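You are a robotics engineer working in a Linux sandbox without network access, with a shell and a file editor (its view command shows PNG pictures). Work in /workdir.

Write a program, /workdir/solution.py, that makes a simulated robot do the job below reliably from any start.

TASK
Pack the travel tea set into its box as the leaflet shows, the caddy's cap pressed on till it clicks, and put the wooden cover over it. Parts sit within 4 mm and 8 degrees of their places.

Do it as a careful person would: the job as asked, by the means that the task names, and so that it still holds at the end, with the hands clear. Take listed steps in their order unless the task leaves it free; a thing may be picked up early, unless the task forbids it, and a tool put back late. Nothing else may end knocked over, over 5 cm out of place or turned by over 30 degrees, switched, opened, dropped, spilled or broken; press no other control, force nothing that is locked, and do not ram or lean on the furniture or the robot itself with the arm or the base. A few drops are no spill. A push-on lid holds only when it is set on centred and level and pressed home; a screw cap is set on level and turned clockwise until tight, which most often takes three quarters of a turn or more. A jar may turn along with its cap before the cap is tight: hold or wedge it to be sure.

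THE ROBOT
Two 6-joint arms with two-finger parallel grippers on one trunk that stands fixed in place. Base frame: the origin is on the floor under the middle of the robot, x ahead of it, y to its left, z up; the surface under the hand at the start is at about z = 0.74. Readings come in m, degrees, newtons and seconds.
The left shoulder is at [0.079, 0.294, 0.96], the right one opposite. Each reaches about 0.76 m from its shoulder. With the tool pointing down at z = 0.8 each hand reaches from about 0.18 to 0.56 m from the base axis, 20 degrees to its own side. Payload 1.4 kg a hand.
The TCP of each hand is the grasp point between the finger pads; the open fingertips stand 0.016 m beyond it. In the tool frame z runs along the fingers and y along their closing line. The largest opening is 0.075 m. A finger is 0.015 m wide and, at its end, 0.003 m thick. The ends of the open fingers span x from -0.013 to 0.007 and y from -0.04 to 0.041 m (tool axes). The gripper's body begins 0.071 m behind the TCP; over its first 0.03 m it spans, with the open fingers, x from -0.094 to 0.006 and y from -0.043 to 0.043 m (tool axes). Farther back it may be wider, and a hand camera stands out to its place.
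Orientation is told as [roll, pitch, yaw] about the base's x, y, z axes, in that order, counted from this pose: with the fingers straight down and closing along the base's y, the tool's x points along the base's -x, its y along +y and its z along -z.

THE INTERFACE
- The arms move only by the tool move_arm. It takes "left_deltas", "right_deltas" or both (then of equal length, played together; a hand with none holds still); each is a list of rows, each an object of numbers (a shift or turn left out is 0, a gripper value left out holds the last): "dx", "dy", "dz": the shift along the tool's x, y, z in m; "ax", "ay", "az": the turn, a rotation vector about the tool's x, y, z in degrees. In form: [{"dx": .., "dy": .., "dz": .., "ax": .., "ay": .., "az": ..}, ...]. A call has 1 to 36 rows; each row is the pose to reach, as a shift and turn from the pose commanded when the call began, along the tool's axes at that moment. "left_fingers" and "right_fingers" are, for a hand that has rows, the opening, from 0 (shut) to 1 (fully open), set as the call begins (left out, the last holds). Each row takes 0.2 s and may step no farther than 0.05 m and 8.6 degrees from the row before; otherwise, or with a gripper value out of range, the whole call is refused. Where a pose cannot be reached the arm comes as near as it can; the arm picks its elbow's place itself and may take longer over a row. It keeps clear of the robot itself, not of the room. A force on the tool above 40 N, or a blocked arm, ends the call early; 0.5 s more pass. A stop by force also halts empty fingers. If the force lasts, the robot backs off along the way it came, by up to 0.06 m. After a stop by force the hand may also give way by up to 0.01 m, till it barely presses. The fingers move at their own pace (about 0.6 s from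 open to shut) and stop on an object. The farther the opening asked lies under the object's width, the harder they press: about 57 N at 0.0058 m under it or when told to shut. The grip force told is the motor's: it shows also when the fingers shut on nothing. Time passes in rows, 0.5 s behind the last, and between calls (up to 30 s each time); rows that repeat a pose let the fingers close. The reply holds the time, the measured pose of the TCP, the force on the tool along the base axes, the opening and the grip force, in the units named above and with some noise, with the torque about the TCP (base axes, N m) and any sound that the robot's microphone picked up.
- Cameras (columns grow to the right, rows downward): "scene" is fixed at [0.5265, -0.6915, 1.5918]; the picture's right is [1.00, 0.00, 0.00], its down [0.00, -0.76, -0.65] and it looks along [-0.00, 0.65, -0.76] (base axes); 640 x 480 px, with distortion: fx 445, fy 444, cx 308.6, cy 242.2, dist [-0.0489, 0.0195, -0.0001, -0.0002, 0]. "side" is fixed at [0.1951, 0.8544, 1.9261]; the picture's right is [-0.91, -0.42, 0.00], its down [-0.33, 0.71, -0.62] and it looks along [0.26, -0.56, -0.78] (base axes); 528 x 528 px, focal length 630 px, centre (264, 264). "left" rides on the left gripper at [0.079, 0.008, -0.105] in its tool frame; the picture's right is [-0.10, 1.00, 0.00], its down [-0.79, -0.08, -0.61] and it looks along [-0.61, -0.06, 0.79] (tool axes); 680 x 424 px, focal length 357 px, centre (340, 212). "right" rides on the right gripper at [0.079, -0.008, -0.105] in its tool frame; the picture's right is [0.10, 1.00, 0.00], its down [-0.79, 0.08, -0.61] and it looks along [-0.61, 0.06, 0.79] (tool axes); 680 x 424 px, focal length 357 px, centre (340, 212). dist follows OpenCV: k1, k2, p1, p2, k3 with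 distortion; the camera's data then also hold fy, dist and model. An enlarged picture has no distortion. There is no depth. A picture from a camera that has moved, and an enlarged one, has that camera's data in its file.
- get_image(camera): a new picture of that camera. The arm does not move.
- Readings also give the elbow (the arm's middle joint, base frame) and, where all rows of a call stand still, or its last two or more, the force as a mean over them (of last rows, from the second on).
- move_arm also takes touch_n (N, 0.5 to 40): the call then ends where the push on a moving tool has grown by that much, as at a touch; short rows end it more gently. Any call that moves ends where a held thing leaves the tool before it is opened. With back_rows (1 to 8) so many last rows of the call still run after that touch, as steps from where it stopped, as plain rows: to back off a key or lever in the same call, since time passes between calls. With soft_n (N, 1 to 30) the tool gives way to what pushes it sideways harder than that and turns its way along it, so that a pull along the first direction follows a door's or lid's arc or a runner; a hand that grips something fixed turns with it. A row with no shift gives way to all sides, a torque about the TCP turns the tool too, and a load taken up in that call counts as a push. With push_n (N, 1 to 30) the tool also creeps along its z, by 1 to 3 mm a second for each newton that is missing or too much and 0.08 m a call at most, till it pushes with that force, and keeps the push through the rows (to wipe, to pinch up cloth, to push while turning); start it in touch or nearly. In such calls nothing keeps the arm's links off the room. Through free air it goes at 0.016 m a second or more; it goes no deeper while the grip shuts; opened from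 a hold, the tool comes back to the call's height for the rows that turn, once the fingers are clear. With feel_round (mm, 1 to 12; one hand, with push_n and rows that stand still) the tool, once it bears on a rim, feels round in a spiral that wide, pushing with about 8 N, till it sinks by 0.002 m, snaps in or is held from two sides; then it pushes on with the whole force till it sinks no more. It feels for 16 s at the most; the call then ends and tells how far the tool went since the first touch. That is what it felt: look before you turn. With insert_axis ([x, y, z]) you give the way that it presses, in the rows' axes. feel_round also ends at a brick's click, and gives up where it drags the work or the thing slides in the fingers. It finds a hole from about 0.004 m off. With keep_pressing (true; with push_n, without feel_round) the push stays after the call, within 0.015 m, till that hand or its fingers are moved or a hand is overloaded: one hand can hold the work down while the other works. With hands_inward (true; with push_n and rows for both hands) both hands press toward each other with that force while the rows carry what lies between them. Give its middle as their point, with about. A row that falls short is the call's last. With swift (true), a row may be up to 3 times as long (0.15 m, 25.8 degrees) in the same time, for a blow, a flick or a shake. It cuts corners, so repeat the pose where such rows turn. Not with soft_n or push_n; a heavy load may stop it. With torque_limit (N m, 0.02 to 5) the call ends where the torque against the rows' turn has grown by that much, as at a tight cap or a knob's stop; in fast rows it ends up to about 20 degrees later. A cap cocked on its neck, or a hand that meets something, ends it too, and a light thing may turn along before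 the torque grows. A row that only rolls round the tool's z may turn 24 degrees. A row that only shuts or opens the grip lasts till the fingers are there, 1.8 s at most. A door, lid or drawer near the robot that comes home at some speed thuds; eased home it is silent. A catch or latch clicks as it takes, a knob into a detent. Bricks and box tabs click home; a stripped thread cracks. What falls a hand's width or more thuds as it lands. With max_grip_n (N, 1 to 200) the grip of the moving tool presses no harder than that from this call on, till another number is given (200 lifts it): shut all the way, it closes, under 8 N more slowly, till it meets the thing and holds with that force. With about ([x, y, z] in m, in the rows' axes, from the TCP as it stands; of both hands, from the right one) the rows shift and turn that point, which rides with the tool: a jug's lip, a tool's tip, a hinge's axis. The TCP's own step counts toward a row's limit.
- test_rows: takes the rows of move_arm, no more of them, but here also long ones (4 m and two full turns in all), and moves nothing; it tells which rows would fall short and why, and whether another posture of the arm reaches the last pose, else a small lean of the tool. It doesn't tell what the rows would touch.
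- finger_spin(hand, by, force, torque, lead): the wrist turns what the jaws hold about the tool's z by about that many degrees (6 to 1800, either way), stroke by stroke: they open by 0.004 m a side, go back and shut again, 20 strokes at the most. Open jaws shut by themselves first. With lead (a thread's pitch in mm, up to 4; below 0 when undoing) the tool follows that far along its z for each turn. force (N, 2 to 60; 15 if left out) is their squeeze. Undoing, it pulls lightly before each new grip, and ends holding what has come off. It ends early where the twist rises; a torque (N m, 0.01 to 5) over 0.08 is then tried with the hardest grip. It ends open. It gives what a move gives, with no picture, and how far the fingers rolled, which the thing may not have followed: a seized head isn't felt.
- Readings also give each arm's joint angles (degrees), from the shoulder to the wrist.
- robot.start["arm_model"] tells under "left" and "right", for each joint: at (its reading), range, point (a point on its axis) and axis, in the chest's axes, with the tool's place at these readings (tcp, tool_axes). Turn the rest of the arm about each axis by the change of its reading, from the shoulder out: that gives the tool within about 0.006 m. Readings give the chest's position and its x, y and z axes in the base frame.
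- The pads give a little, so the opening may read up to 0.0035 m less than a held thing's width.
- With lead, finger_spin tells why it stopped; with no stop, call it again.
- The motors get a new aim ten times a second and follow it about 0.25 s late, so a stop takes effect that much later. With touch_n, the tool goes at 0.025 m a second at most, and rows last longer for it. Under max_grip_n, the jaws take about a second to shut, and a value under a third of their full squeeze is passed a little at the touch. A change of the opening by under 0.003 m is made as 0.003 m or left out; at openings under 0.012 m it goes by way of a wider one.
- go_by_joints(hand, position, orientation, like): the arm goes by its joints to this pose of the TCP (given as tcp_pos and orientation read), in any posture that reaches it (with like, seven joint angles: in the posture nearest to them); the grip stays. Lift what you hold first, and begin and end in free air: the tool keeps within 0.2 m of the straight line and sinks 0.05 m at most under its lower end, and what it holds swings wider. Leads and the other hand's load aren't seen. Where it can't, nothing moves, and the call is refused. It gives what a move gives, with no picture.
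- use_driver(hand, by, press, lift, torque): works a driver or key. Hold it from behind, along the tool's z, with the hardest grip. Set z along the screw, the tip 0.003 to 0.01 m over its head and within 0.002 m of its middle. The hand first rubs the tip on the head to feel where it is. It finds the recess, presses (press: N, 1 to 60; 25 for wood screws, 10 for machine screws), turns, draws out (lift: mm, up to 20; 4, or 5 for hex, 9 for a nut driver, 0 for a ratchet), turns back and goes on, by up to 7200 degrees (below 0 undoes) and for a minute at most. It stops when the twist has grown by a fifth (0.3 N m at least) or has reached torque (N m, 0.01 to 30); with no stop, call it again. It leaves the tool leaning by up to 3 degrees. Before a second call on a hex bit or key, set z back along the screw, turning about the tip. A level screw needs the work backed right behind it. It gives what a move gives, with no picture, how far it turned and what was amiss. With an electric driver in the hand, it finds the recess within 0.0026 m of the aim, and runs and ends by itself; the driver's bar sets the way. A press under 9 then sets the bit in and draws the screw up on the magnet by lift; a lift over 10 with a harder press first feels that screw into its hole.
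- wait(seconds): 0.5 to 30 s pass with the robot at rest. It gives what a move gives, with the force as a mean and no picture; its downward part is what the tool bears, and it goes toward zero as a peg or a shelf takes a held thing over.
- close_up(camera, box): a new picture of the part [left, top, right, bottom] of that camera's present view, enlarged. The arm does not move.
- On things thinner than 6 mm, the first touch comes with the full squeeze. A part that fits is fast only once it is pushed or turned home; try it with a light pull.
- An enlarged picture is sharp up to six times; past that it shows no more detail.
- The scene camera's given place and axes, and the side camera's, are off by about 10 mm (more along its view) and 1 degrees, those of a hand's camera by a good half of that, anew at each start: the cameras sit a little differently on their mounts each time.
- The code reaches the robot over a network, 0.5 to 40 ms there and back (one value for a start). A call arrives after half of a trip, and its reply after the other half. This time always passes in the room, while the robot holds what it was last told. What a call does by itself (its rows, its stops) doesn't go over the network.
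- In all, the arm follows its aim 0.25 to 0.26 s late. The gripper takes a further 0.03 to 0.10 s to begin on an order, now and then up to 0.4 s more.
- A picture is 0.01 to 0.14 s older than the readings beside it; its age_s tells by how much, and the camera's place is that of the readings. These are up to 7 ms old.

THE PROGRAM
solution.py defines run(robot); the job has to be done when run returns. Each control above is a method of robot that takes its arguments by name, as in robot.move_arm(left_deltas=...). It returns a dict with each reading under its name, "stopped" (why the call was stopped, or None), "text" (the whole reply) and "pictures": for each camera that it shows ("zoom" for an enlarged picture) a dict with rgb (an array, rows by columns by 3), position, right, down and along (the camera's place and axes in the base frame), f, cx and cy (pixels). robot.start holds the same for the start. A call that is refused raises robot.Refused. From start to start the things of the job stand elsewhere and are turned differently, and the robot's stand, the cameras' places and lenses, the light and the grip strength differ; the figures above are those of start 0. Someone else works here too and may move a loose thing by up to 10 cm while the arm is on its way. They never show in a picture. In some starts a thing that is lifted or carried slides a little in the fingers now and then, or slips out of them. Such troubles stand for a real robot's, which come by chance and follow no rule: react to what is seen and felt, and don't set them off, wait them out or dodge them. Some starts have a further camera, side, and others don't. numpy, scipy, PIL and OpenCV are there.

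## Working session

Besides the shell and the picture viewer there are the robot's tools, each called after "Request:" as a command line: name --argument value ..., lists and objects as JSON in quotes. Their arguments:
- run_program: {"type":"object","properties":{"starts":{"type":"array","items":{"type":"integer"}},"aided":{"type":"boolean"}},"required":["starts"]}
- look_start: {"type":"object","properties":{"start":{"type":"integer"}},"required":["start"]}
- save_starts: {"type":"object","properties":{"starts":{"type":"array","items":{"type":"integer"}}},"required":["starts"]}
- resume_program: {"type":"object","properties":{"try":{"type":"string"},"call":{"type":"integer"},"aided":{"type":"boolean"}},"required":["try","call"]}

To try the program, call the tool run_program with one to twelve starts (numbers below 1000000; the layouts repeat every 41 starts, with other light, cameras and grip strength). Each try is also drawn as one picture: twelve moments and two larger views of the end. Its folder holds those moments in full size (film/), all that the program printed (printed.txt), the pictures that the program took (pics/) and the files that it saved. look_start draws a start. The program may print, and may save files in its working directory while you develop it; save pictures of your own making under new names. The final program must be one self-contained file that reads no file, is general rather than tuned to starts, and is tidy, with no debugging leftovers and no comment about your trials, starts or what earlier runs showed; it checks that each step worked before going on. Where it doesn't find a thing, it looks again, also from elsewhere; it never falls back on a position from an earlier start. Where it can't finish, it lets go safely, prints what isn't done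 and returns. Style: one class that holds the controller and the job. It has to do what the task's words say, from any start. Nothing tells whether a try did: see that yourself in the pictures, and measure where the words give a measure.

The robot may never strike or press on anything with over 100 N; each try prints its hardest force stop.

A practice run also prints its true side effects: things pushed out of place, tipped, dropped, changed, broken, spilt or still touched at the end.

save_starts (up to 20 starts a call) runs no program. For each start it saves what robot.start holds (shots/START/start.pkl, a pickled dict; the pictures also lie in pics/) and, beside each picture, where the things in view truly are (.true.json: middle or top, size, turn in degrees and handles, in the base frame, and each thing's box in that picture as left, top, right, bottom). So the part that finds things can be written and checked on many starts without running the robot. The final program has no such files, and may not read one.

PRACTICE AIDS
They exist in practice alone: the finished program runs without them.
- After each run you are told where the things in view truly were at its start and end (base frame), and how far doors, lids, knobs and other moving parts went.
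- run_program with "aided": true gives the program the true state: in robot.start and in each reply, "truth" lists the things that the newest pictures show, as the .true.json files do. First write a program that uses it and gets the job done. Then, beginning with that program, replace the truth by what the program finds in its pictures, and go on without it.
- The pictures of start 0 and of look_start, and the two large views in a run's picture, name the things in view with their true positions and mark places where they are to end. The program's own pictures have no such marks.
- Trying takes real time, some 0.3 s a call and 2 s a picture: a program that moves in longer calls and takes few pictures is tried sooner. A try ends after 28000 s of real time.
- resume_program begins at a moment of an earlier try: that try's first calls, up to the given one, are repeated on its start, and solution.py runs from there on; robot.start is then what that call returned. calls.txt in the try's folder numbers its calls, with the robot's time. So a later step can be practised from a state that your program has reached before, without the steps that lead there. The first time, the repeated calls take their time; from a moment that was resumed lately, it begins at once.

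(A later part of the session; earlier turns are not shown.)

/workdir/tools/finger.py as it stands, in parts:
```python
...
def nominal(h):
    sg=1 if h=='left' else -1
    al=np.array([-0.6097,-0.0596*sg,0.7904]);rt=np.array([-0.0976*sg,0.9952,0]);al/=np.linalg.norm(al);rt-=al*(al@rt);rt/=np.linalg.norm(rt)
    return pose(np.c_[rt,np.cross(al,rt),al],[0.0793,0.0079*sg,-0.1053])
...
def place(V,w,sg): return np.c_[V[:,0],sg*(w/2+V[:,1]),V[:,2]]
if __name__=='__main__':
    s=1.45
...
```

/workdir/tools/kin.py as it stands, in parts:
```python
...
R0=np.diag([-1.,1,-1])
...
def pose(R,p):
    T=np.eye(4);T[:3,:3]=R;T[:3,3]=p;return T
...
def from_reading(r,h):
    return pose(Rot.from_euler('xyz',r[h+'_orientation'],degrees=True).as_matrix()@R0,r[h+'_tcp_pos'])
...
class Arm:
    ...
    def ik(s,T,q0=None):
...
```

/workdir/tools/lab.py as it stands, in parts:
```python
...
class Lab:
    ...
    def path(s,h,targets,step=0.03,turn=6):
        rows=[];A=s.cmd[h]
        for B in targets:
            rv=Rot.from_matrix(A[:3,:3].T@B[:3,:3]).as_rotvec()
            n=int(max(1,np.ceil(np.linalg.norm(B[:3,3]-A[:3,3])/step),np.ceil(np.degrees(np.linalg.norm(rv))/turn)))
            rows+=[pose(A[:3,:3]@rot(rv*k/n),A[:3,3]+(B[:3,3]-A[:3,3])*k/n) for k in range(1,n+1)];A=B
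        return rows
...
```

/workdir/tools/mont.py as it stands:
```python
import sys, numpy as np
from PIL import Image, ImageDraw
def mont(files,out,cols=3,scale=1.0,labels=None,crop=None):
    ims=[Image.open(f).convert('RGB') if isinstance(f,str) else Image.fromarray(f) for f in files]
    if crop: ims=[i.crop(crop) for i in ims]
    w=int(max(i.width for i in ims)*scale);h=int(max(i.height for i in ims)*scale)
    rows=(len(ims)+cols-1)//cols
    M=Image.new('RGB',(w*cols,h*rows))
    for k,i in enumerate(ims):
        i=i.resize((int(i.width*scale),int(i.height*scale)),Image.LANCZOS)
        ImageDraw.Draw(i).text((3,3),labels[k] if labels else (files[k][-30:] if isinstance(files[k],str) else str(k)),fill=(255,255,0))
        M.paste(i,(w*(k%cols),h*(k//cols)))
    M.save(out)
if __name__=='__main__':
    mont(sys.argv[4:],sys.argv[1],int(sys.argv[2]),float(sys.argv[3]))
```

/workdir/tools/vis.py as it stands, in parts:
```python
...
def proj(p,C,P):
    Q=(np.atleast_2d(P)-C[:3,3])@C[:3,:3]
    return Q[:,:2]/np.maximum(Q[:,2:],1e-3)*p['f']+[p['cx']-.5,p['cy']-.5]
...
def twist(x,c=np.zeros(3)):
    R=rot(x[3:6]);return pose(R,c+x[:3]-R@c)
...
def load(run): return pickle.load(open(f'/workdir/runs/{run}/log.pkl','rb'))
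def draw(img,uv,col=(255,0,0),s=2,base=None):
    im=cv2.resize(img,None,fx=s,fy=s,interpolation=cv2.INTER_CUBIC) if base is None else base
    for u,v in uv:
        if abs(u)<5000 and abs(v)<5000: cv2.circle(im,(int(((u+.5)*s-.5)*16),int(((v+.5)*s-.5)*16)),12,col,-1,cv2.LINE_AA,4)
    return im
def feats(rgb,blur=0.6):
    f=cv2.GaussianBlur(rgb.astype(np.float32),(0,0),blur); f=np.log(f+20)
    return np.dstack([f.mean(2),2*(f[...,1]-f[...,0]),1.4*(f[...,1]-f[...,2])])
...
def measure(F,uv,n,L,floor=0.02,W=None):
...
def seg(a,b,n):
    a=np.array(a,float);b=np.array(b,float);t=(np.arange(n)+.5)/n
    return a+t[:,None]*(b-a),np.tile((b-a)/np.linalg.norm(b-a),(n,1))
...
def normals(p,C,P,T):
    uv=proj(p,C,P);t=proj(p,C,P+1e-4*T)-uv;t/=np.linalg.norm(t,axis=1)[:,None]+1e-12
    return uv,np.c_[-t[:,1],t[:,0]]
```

```bash
cd /workdir && cat > /tmp/a.py <<'E'
import sys; sys.path.insert(0,'/workdir/tools')
from finger import *
g=lambda a:(255*(a/255.)**0.5).astype(np.uint8)
ims=[]
for k in (0,1,2,5,7,9):
    s=pickle.load(open(f'shots/{k}/start.pkl','rb'))
    for h in ('left','right'):
        im=g(s['pictures'][h]['rgb']).copy()
        V=np.array([[.007,0,.016],[.007,.003,.016],[-.008,0,.016],[0,0,0],[-.013,0,0.0]])
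        uv=np.r_[proj(p0,nominal(h),place(V,.075,1)),proj(p0,nominal(h),place(V,.075,-1))]
        ims.append(draw(im,uv,s=1))
mont(ims,'view/m2.png',3,0.95)
E
python3 /tmp/a.py; python3 - <<'E'
import json
print(json.load(open('/workdir/runs/004_start3/pics/012_left.json')))
E
cat runs/004_start3/printed.txt | cut -c1-300 | head -40
```

```text
{'position': [0.2902, 0.2071, 1.051], 'right': [0.0976, 0.9947, 0.0308], 'down': [0.5356, -0.0787, 0.8407], 'along': [0.8388, -0.0656, -0.5406], 'f': 356.6, 'cx': 340.0, 'cy': 212.0, 'age_s': 0.053}
None
== move real 0.98
t: 1.0
left_tcp_pos: [0.3619, 0.3051, 0.9814]
left_orientation: [-0.1, -0.1, -0.6]
left_force: [-1.9, 0.2, -1.4]
left_ft_torque: [0.0, -0.03, 0.02]
left_width: 0.075
left_grip_force: 0.1
left_joint angles: [-0.8, 16.2, 0.0, 85.7, 78.0, 89.9, -1.5]
left_elbow: [0.153, 0.3011, 1.214]
right_tcp_pos: [0.2964, -0.407, 0.9615]
right_orientation: [-0.5, 0.2, -0.1]
right_force: [1.1, -1.3, -0.8]
right_ft_torque: [0.01, 0.01, -0.02]
right_width: 0.075
right_grip_force: 0.2
right_joint angles: [-20.6, 6.3, 0.0, 102.3, 71.5, 90.5, -20.5]
right_elbow: [0.106, -0.3172, 1.222]
left joints allow a turn about the tool's z of: [120.0, -120.0]
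chest position: [-0.0, 0.0, 0.96]
chest axes: [[1.0, 0.0, 0.0], [0.0, 1.0, 0.0], [0.0, 0.0, 1.0]]
['stopped', 'text', 't', 'left_tcp_pos', 'left_orientation', 'left_force', 'left_ft_torque', 'left_width', 'left_grip_force', 'left_joint angles', 'left_elbow', 'right_tcp_pos', 'right_orientation', 'right_force', 'right_ft_torque', 'right_width', 'right_grip_force', 'right_joint angles', 'right_elb
== move real 0.83
t: 1.9
left_tcp_pos: [0.3619, 0.3051, 0.9814]
left_orientation: [-0.1, -0.1, -0.6]
left_force: [-1.9, 0.4, -2.1]
left_mean force: [-2.01, -0.22, -1.7]
left_ft_torque: [0.0, -0.02, -0.01]
left_width: 0.075
left_grip_force: 0.1
left_joint angles: [-0.8, 16.2, 0.0, 85.7, 78.0, 89.8, -1.5]
left_elbow: [0.153, 0.3011, 1.214]
right_tcp_pos: [0.2964, -0.407, 0.9615]
right_orientation: [-0.5, 0.2, -0.1]
right_force: [0.2, -0.1, -0.4]
right_mean force: [-0.17, 0.0, -0.06]
right_ft_torque: [-0.02, 0.01, -0.01]
right_width: 0.075
```

View /workdir/view/m2.png

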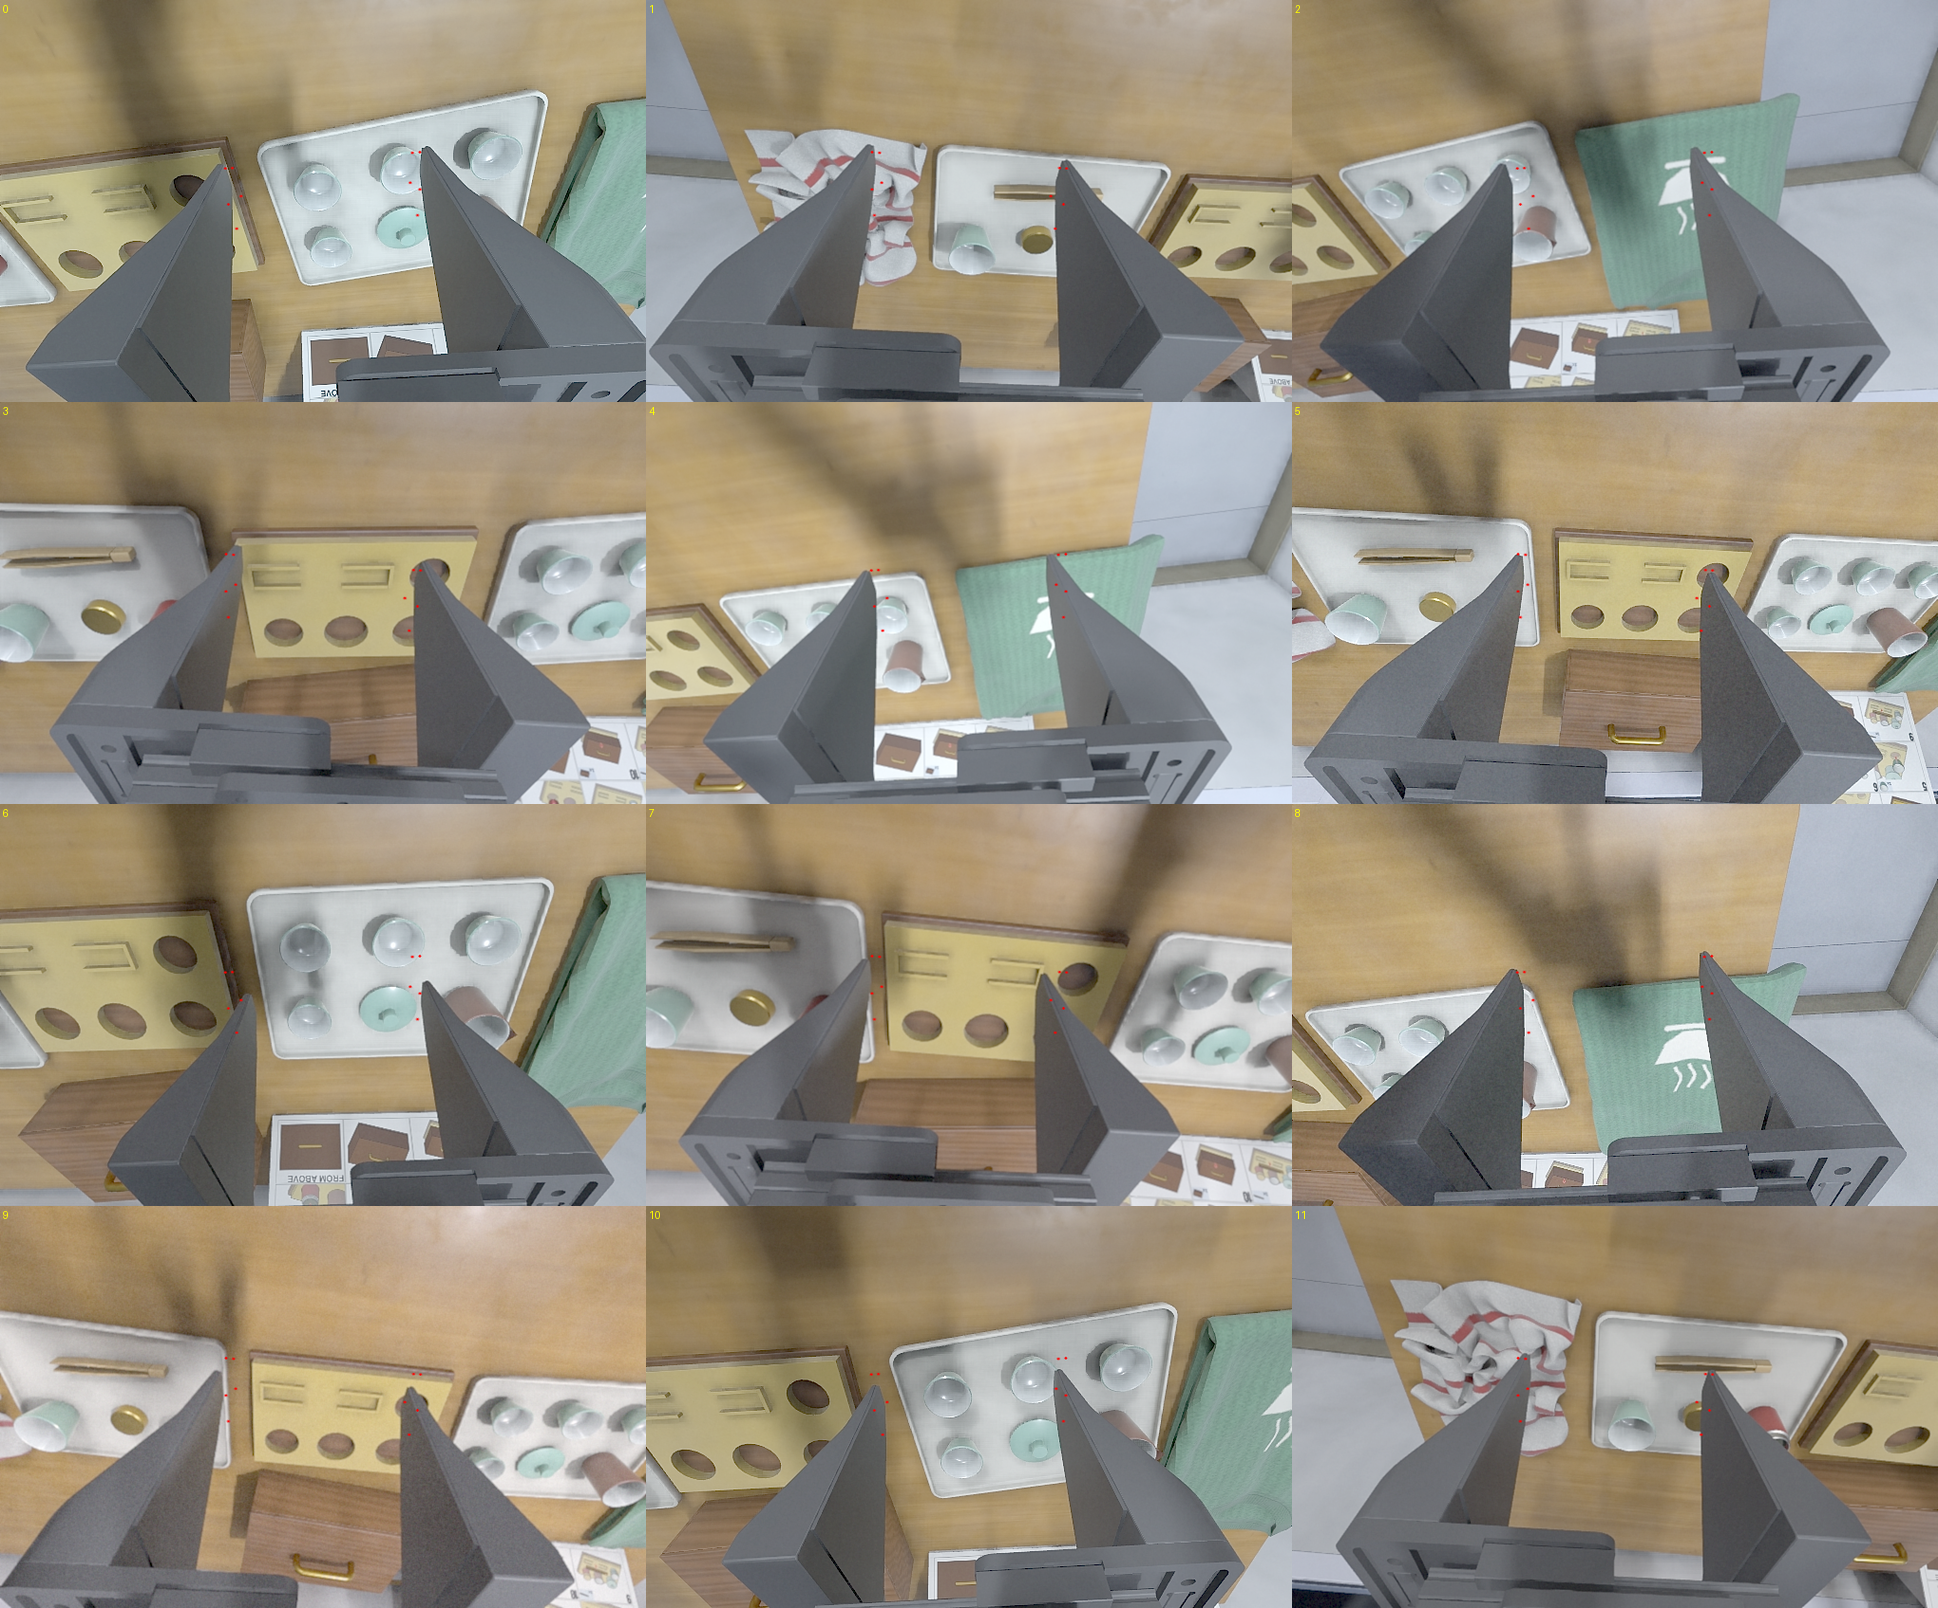

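```bash
cd /workdir && cat > tools/finger2.py <<'E'
from finger import *
from scipy.sparse import lil_matrix
import json
# outline of one finger: root outer ... tip ... far root ; (x,t,z) mm
A0=np.array([[7,27,-58],[7,19,-36],[7,9.5,-10],[7,3,15],[7,0,16],[-4,0,15],[-13,0,3],[-30,0,-24],[-45,0,-48]],float)
def edges(V,w,h):
    P=[];T=[];S=[];sgn=1 if h=='left' else -1
    for k,sg in enumerate((-sgn,sgn)):
        Q=place(V[k]/1000,w,sg)
        for i,n in enumerate((8,10,12,2,3,4,8,6)):
            p,t=seg(Q[i],Q[i+1],n);P.append(p);T.append(-t*sg*-1)
    return np.concatenate(P),np.concatenate(T)
def lum(rgb): return cv2.GaussianBlur(rgb.astype(np.float32),(0,0),0.6)
def coarse(v,V):
    P,T=edges(V,v['w'],v['h']);F=cv2.GaussianBlur(v['F'][...,0],(0,0),2.5);gx=cv2.Sobel(F,-1,1,0)/8;gy=cv2.Sobel(F,-1,0,1)/8;m=np.hypot(gx,gy)+0.03;G=np.dstack([gx/m,gy/m])
    g=np.stack(np.meshgrid(*[np.arange(-.016,.0161,.001)]*2,np.arange(-.024,.0241,.002)),-1).reshape(-1,3)
    C=v['C'];_,n=normals(v['p'],C,P,T);Q=((P-C[:3,3])@C[:3,:3])[None]-g[:,None]
    uv=(Q[...,:2]/Q[...,2:]*v['p']['f']+[339.5,211.5]).astype(np.float32)
    s=(cv2.remap(G,uv[...,0],uv[...,1],cv2.INTER_LINEAR)*n).sum(2).mean(1)
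    v['C']=C@twist(np.r_[g[s.argmax()],0,0,0]);v['s']=(s.max(),s.min())
def meas(v,V,L):
    P,T=edges(V,v['w'],v['h']);uv,n=normals(v['p'],v['C'],P,T)
    off,m=measure(v['G'],uv,n,L,4,np.tile([.58,.58,.58],(len(P),1)))
    v['ok']=(m>0)&(uv[:,1]<420)&(uv[:,0]>4)&(uv[:,0]<675);v['tg']=uv+off[:,None]*n;v['n']=n
def res(v,V,C):
    return (((proj(v['p'],C,edges(V,v['w'],v['h'])[0])-v['tg'])*v['n']).sum(1))[v['ok']]
def dev(v,C):
    D=np.linalg.inv(nominal(v['h']))@C;return np.r_[D[:3,3],Rot.from_matrix(D[:3,:3]).as_rotvec()]
SG=np.r_[.005,.005,.008,.01,.01,.01]
if __name__=='__main__':
    W=[]
    def add(p,h,w): W.append(dict(p=p,h=h,w=w,F=feats(p['rgb']),G=lum(p['rgb']),C=nominal(h)))
    for k in range(40):
        s=pickle.load(open(f'../shots/{k}/start.pkl','rb'))
        for h in ('left','right'): add(s['pictures'][h],h,s[h+'_width'])
    V=np.array([A0,A0]);V0=V.copy()
    for v in W: coarse(v,V)
    print([np.round(v['s'],2) for v in W[:6]])
    for L in (16,12,10,8,6,5,4,3,3,2.5,2.5,2.5):
        H=np.eye(V.size)/4**2;b=(V-V0).ravel()/4**2;back=[]
        for v in W:
            meas(v,V,L);r=res(v,V,v['C']);sc=max(L/6,0.5);w=1/(1+(r/sc)**2)/(2*sc)**2
            Jc=np.array([(res(v,V,v['C']@twist(e*1e-5))-r)/1e-5 for e in np.eye(6)]).T
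            Jg=np.array([(res(v,V+e.reshape(V.shape)*.01,v['C'])-r)/.01 for e in np.eye(V.size)]).T
            Hc=Jc.T@(w[:,None]*Jc)+np.diag(SG**-2);bc=Jc.T@(w*r)+dev(v,v['C'])/SG**2;X=Jc.T@(w[:,None]*Jg)
            H+=Jg.T@(w[:,None]*Jg)-X.T@np.linalg.solve(Hc,X);b+=Jg.T@(w*r)-X.T@np.linalg.solve(Hc,bc);back.append((Hc,bc,X));v['q']=(np.abs(r)<1).sum()/len(v['ok'])
        d=-np.linalg.solve(H,b);V=V+d.reshape(V.shape)
        for v,(Hc,bc,X) in zip(W,back): v['C']=v['C']@twist(-np.linalg.solve(Hc,bc+X@d))
        print(L,np.mean([v['q'] for v in W]),np.min([v['q'] for v in W]))
    print(V.round(1));D=np.array([dev(v,v['C']) for v in W]);print(D.mean(0),D.std(0),np.abs(D).max(0))
    pickle.dump((V,[v['C'] for v in W]),open('../finger.pkl','wb'))
    o=np.argsort([v['q'] for v in W]);g=lambda a:(255*(a/255.)**0.5).astype(np.uint8)
    mont([draw(g(W[i]['p']['rgb']),proj(p0,W[i]['C'],edges(V,W[i]['w'],W[i]['h'])[0]),s=1) for i in list(o[:3])+[0,1,6]],'../view/m2.png',3,1)
E
cd tools && time python3 finger2.py
```

```text
[array([ 0.46, -0.09]), array([ 0.67, -0.13]), array([ 0.68, -0.12]), array([ 0.42, -0.13]), array([ 0.68, -0.09]), array([ 0.63, -0.14])]
16 0.3640330188679245 0.1792452830188679
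12 0.7683962264150944 0.2358490566037736
10 0.8048349056603774 0.27358490566037735
8 0.8213443396226415 0.29245283018867924
6 0.8366745283018868 0.3018867924528302
5 0.842806603773585 0.2830188679245283
4 0.8524764150943398 0.29245283018867924
3 0.8616745283018868 0.3018867924528302
3 0.8659198113207548 0.3018867924528302
2.5 0.8721698113207548 0.3113207547169811
2.5 0.8753537735849057 0.3113207547169811
2.5 0.876061320754717 0.32075471698113206
[[[  9.2  24.  -59.2]
  [  9.   15.6 -38.5]
  [  8.3   6.2 -14.1]
  [  7.7   1.8  13.3]
  [  7.   -0.6  13. ]
  [ -3.4  -0.5  13.4]
  [-14.6  -0.8  -0.3]
  [-33.6   0.6 -21.1]
  [-51.    1.2 -43.2]]

 [[  6.6  22.5 -58.8]
  [  8.3  20.9 -50.4]
  [  8.2   5.8 -14.1]
  [  7.7   1.2  13.3]
  [  7.   -1.2  12.8]
  [ -3.4  -1.1  13.4]
  [-15.   -1.2  -0.5]
  [-34.3   0.1 -21.6]
  [-50.    0.5 -44.6]]]
[ 0.0001 -0.0006  0.001   0.0002 -0.0003 -0.0007] [0.0037 0.0033 0.0068 0.0055 0.004  0.0048] [0.0103 0.0084 0.02   0.0159 0.0103 0.011 ]
real	0m54.337s
user	0m50.758s
sys	0m4.838s
```

View /workdir/view/m2.png

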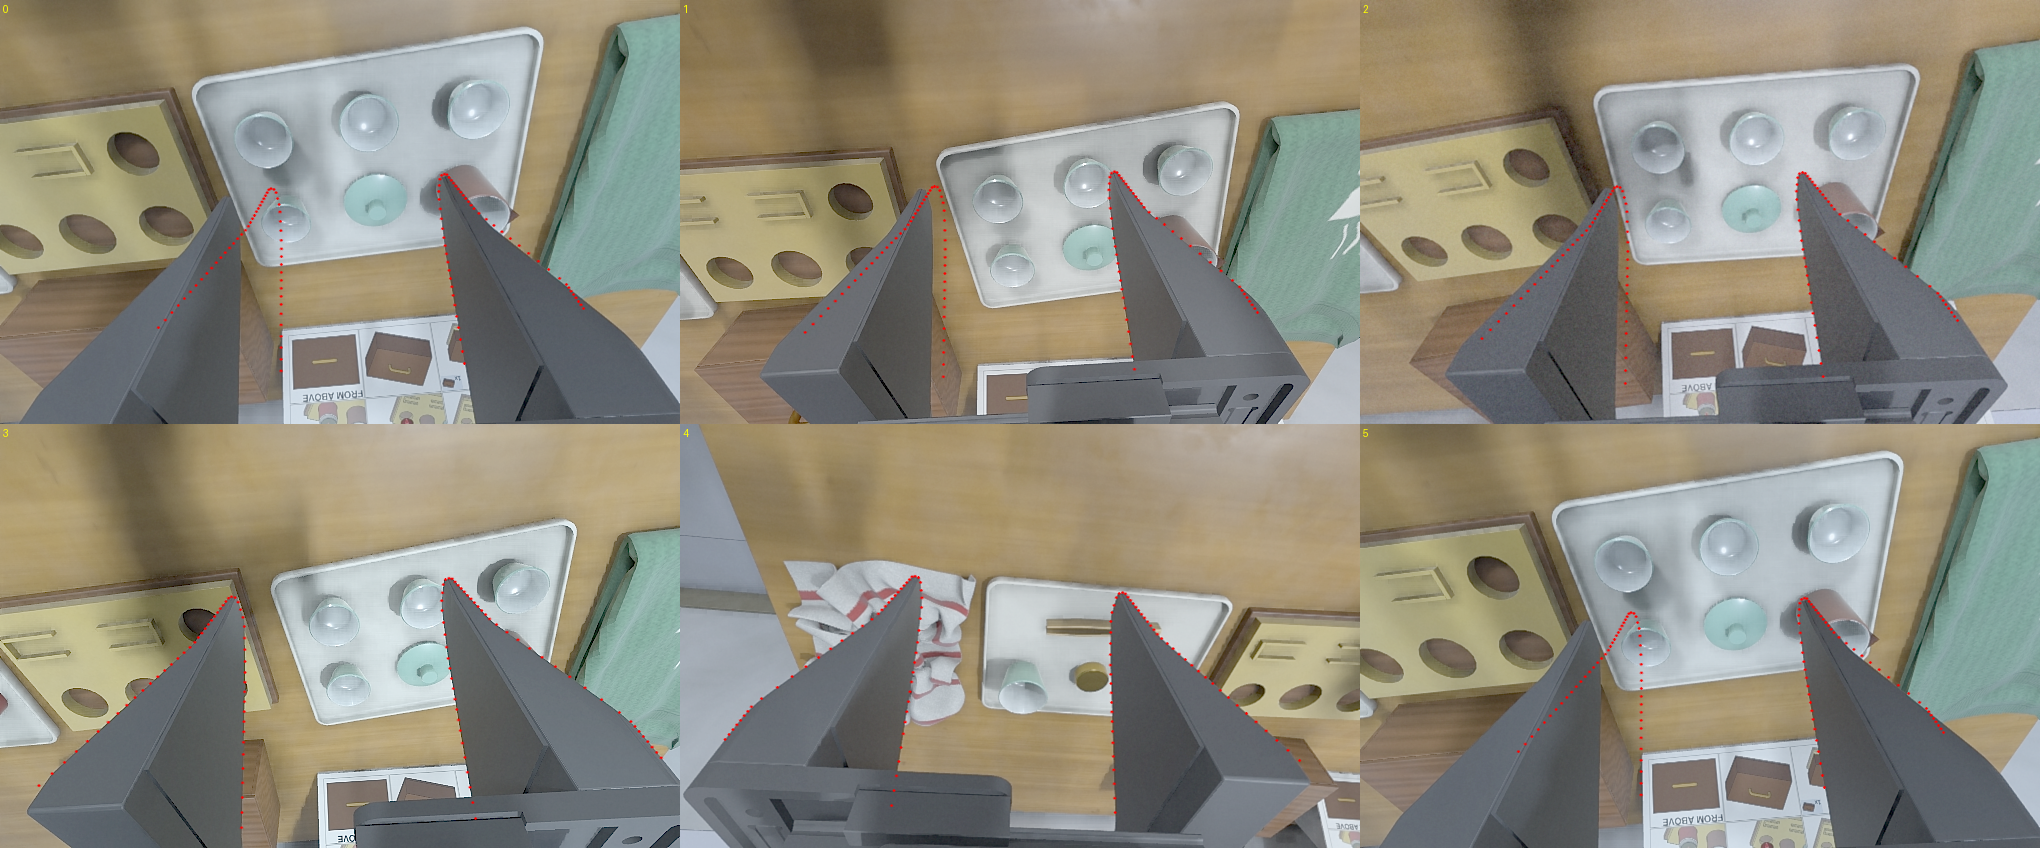

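```bash
cd /workdir/tools && python3 - <<'E'
s=open('finger2.py').read()
s=s.replace("A0=np.array([[7,27,-58],[7,19,-36],[7,9.5,-10],[7,3,15],[7,0,16],[-4,0,15],[-13,0,3],[-30,0,-24],[-45,0,-48]],float)","A0=np.array([[7,20.5,-46],[7,14,-29],[6.7,7.1,-12],[6,2.4,16],[5.5,0,15.8],[-5.3,0,16],[-17,0,2],[-36,1.2,-19.5],[-48,1.5,-35]],float)")
s=s.replace("Q=place(V[k]/1000,w,sg)","Q=place(V/1000,w,sg)").replace("V=np.array([A0,A0]);V0=V.copy()","V=A0.copy();V0=V.copy();SV=np.full(V.shape,4.);SV[4:6,1]=0.02;SV[[0,1,7,8],2]=0.3;SV=SV.ravel()")
s=s.replace("H=np.eye(V.size)/4**2;b=(V-V0).ravel()/4**2","H=np.diag(SV**-2);b=(V-V0).ravel()/SV**2").replace("(16,12,10,8,6,5,4,3,3,2.5,2.5,2.5)","(10,8,6,5,4,3,3,2.5,2.5,2.5)").replace("(8,10,12,2,3,4,8,6)","(7,7,12,2,3,4,8,6)")
open('finger2.py','w').write(s)
E
time python3 finger2.py
```

```text
[array([ 0.51, -0.11]), array([ 0.73, -0.14]), array([ 0.73, -0.13]), array([ 0.43, -0.15]), array([ 0.74, -0.11]), array([ 0.67, -0.16])]
10 0.5619897959183673 0.20408163265306123
8 0.8793367346938776 0.4489795918367347
6 0.89375 0.5204081632653061
5 0.8982142857142857 0.5510204081632653
4 0.8994897959183674 0.5510204081632653
3 0.9 0.5612244897959183
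3 0.9003826530612244 0.5714285714285714
2.5 0.900637755102041 0.5816326530612245
2.5 0.9007653061224492 0.5816326530612245
2.5 0.9002551020408163 0.5816326530612245
[[  7.   20.6 -46. ]
 [  6.9  13.6 -29. ]
 [  6.5   7.2 -12.9]
 [  6.2   2.5  15. ]
 [  5.3  -0.   14.8]
 [ -5.   -0.   14.7]
 [-17.4  -0.    0.7]
 [-35.2   1.1 -19.5]
 [-49.1   2.  -35. ]]
[ 0.0002 -0.0001  0.0001  0.0001 -0.0004 -0.0006] [0.0038 0.0034 0.007  0.0052 0.0041 0.0049] [0.0105 0.0082 0.0187 0.0148 0.0115 0.0114]
real	0m29.609s
user	0m26.633s
sys	0m4.343s
```

View /workdir/view/m2.png

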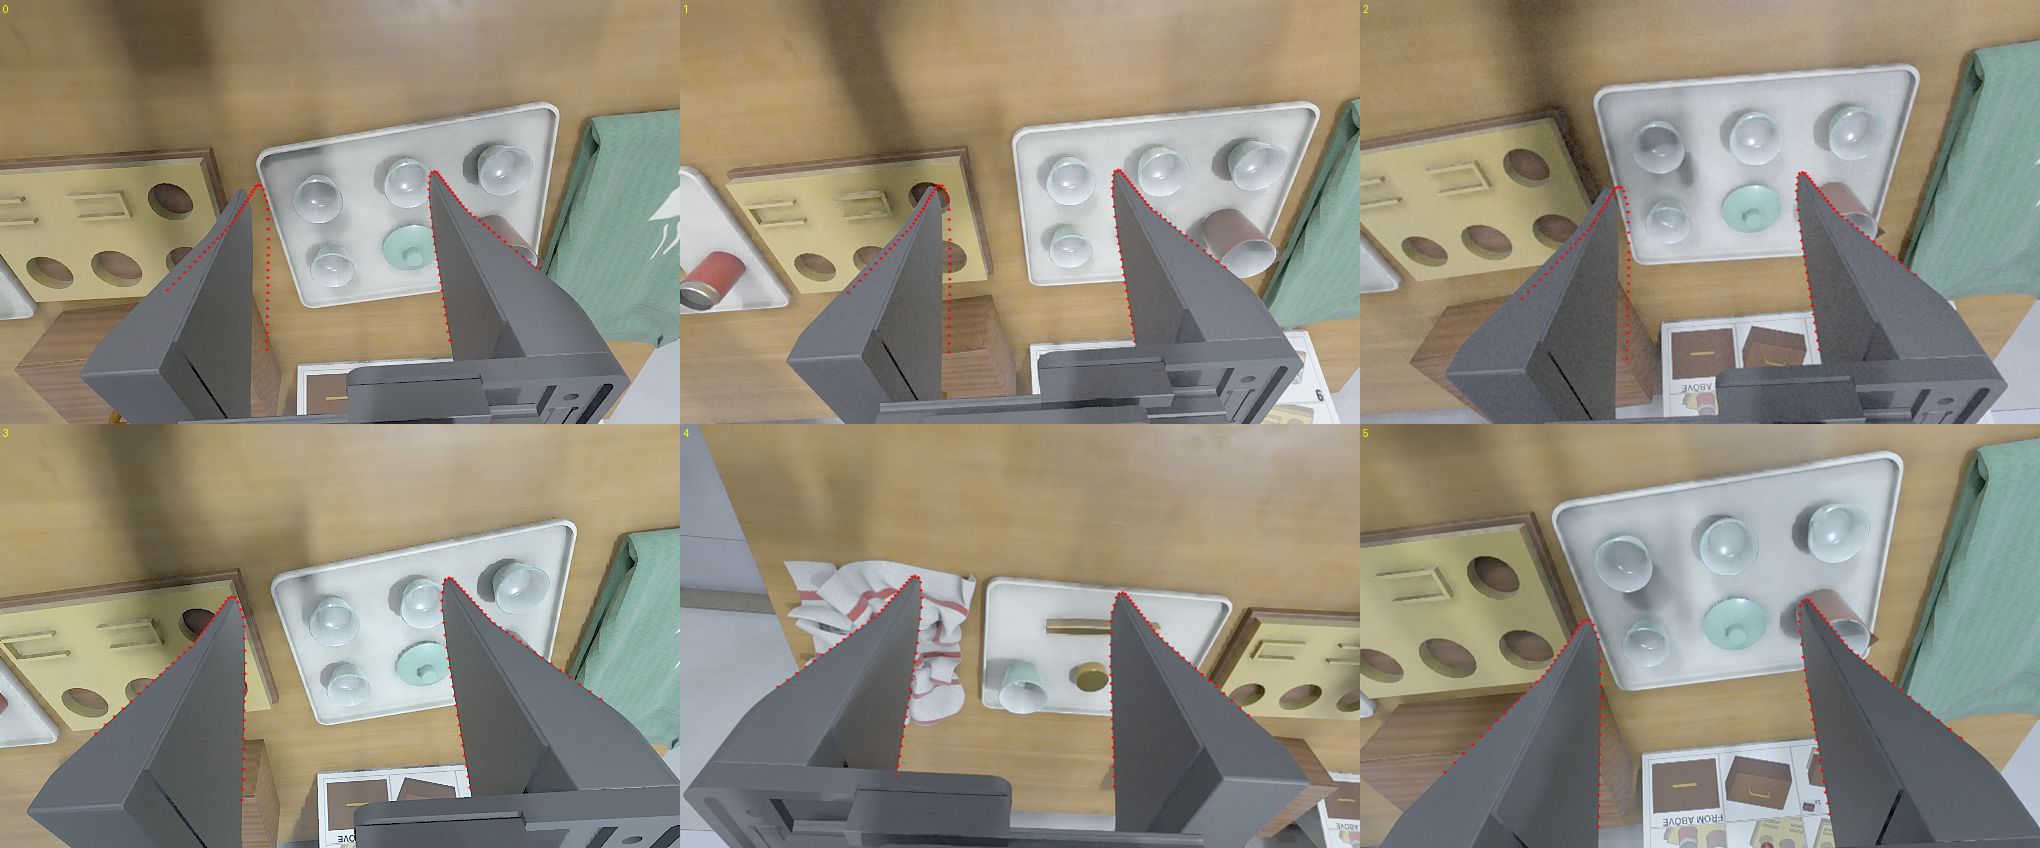

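```bash
cd /workdir/tools && python3 - <<'E'
s=open('finger2.py').read()
s=s.replace("F=feats(p['rgb']),G=lum(p['rgb'])","F=np.log(lum(p['rgb'])+20),G=lum(p['rgb'][...,[0,0,0]])")
s=s.replace("[[7,20.5,-46],[7,14,-29],[6.7,7.1,-12],[6,2.4,16],[5.5,0,15.8],[-5.3,0,16],[-17,0,2],[-36,1.2,-19.5],[-48,1.5,-35]]","[[7,20.6,-46],[6.9,13.6,-29],[6.5,7.2,-12.9],[6.2,2.5,15],[5.3,0,14.8],[-5,0,14.7],[-17.4,0,.7],[-35.2,1.1,-19.5],[-49.1,2,-35]]")
open('finger2.py','w').write(s)
E
time python3 finger2.py; cd ..; cat > /tmp/a.py <<'E'
import sys; sys.path.insert(0,'/workdir/tools')
from vis import *
from mont import mont
g=lambda a:(255*(a/255.)**0.7).astype(np.uint8)
D=load('005_start2');D2=load('005_start14')
for d in (D,D2):print([(i,e['cam'],e['tag']) for i,e in enumerate(d['log']) if e['zoom']])
mont([g(e['pic']['rgb']) for d in (D,D2) for e in d['log'] if e['zoom'] and e['tag'] in('box','cover')],'view/m2.png',3,1)
E
python3 /tmp/a.py
```

```text
[array([ 0.61, -0.12]), array([ 0.77, -0.12]), array([ 0.72, -0.13]), array([ 0.56, -0.13]), array([ 0.74, -0.11]), array([ 0.74, -0.18])]
10 0.6246173469387755 0.2755102040816326
8 0.9235969387755102 0.673469387755102
6 0.9348214285714287 0.7959183673469388
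5 0.9371173469387756 0.7959183673469388
4 0.9387755102040816 0.7755102040816326
3 0.9391581632653061 0.7755102040816326
3 0.9387755102040816 0.7755102040816326
2.5 0.9391581632653061 0.7755102040816326
2.5 0.9392857142857143 0.7755102040816326
2.5 0.9387755102040817 0.7755102040816326
[[  7.1  20.5 -46. ]
 [  7.   13.5 -29. ]
 [  6.6   7.3 -13.2]
 [  6.3   2.5  14.6]
 [  5.5  -0.   14.4]
 [ -4.8  -0.   14.3]
 [-17.3  -0.    0.3]
 [-34.8   1.1 -19.5]
 [-48.6   2.  -35. ]]
[ 0.0003 -0.      0.0001  0.0001 -0.0004 -0.0005] [0.0037 0.0034 0.0064 0.0052 0.0041 0.0049] [0.0105 0.0081 0.0136 0.0146 0.0114 0.0114]
[(1, 'scene', 'box'), (2, 'scene', 'green brewing bowl'), (3, 'scene', 'green bowl lid'), (4, 'scene', 'brown sharing jug'), (5, 'scene', 'green china cup'), (6, 'scene', 'red tea caddy'), (7, 'scene', 'bamboo cup tongs'), (8, 'scene', 'gold caddy cap'), (9, 'scene', 'cover'), (11, 'side', 'box'), (12, 'side', 'green brewing bowl'), (13, 'side', 'green bowl lid'), (14, 'side', 'brown sharing jug'), (15, 'side', 'green china cup'), (16, 'side', 'red tea caddy'), (17, 'side', 'bamboo cup tongs'), (18, 'side', 'gold caddy cap'), (19, 'side', 'cover')]
[(1, 'scene', 'box'), (2, 'scene', 'green brewing bowl'), (3, 'scene', 'green bowl lid'), (4, 'scene', 'brown sharing jug'), (5, 'scene', 'green china cup'), (6, 'scene', 'red tea caddy'), (7, 'scene', 'bamboo cup tongs'), (8, 'scene', 'gold caddy cap'), (9, 'scene', 'cover'), (11, 'side', 'box'), (12, 'side', 'green brewing bowl'), (13, 'side', 'green bowl lid'), (14, 'side', 'brown sharing jug'), (15, 'side', 'green china cup'), (16, 'side', 'red tea caddy'), (17, 'side', 'bamboo cup tongs'), (18, 'side', 'gold caddy cap'), (19, 'side', 'cover')]
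real	0m27.788s
user	0m25.106s
sys	0m4.083s
```

View /workdir/view/m2.png

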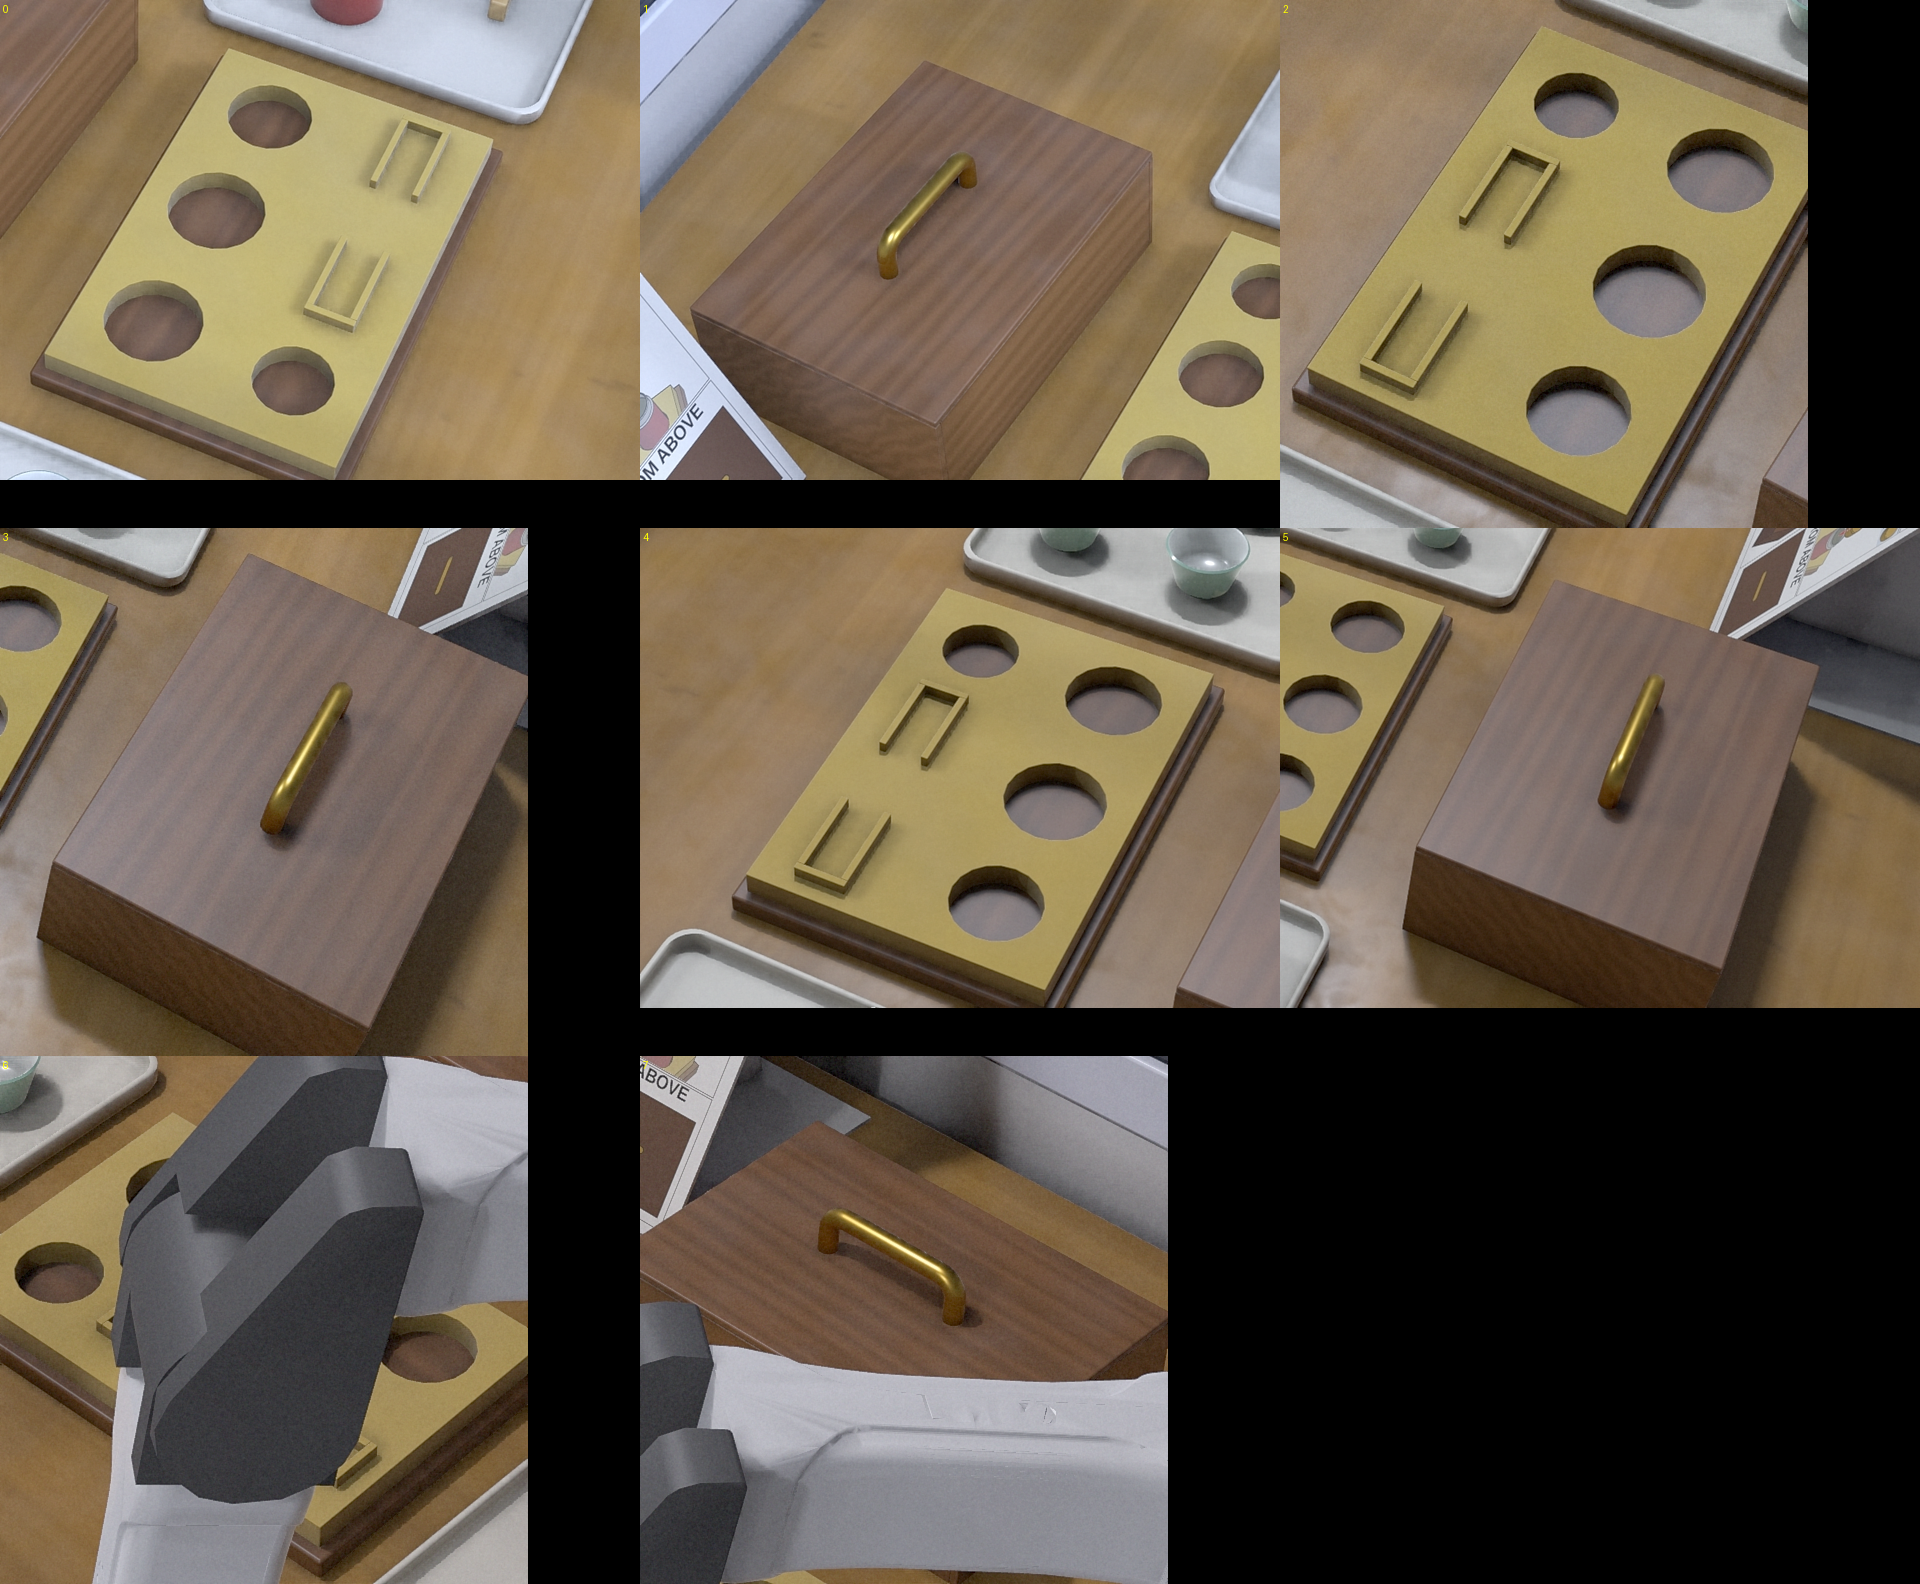

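```bash
cd /workdir && cat > /tmp/a.py <<'E'
import sys; sys.path.insert(0,'/workdir/tools')
from vis import *
ims=[]
for run in ('006_start12','006_start23'):
    D=load(run);rec=pickle.load(open(f'runs/{run}/rec.pkl','rb'));A=Arm(D['start'],'left')
    qc=np.degrees([r[0] for r in rec]);qm=np.array([np.degrees(A.ik(pose(Rot.from_euler('xyz',r[3],degrees=True).as_matrix()@R0,r[2]),r[0])[0]) for r in rec])
    for j in range(6):
        im=np.full((260,620,3),255,np.uint8)
        for y,col in ((qc[:,j]-qc[:,j].mean(),(0,0,255)),(qm[:,j]-qc[:,j].mean(),(255,0,0))):
            pts=np.c_[10+np.arange(len(y))*12,130-y*55].astype(np.int32);cv2.polylines(im,[pts],False,col,1,cv2.LINE_AA)
            for p in pts:cv2.circle(im,tuple(map(int,p)),2,col,-1)
        ims.append(im)
from mont import mont
mont(ims,'view/m2.png',3,1)
for run in ('005_start2','005_start14'):
  D=load(run)
  for h in ('left','right'):
    A=Arm(D['start'],h);E=[e for e in D['log'] if e['tag']=='cal' and e['cam']==h]
    qm=np.array([A.ik(from_reading(e['read'],h),np.radians(e['read'][h+'_joint angles'])[J])[0] for e in E]);qc=np.array([A.ik(e['cmd'][h],q)[0] for e,q in zip(E,qm)])
    lag=np.degrees(qc-qm)[1:];d=np.sign(np.diff(qc,axis=0))
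    print(run,h,'+',[f'{np.median(lag[d[:,j]>0,j]):.2f}~{np.std(lag[d[:,j]>0,j]):.2f}' for j in range(6)],'\n      -',[f'{np.median(lag[d[:,j]<0,j]):.2f}~{np.std(lag[d[:,j]<0,j]):.2f}' for j in range(6)])
E
python3 /tmp/a.py
```

```text
005_start2 left + ['0.12~0.05', '0.65~0.26', '0.33~0.46', '0.28~0.29', '0.27~0.12', '0.23~0.16'] 
      - ['-0.14~0.08', '-0.34~0.65', '-0.40~0.38', '-0.23~0.49', '-0.25~0.17', '-0.28~0.15']
005_start2 right + ['0.21~0.11', '0.69~0.38', '0.13~0.42', '0.12~0.62', '0.33~0.18', '0.51~0.14'] 
      - ['-0.18~0.09', '-0.53~0.38', '-0.39~0.61', '-0.14~0.48', '-0.39~0.08', '-0.33~0.12']
005_start14 left + ['0.20~0.10', '0.60~0.18', '0.16~0.44', '0.31~0.34', '0.47~0.10', '0.29~0.15'] 
      - ['-0.08~0.09', '-0.64~0.57', '-0.44~0.38', '-0.16~0.57', '-0.29~0.13', '-0.25~0.14']
005_start14 right + ['0.33~0.07', '0.67~0.35', '0.38~0.27', '0.33~0.40', '0.33~0.11', '0.26~0.12'] 
      - ['-0.18~0.13', '-0.67~0.48', '-0.40~0.56', '-0.24~0.30', '-0.26~0.17', '-0.31~0.20']
```

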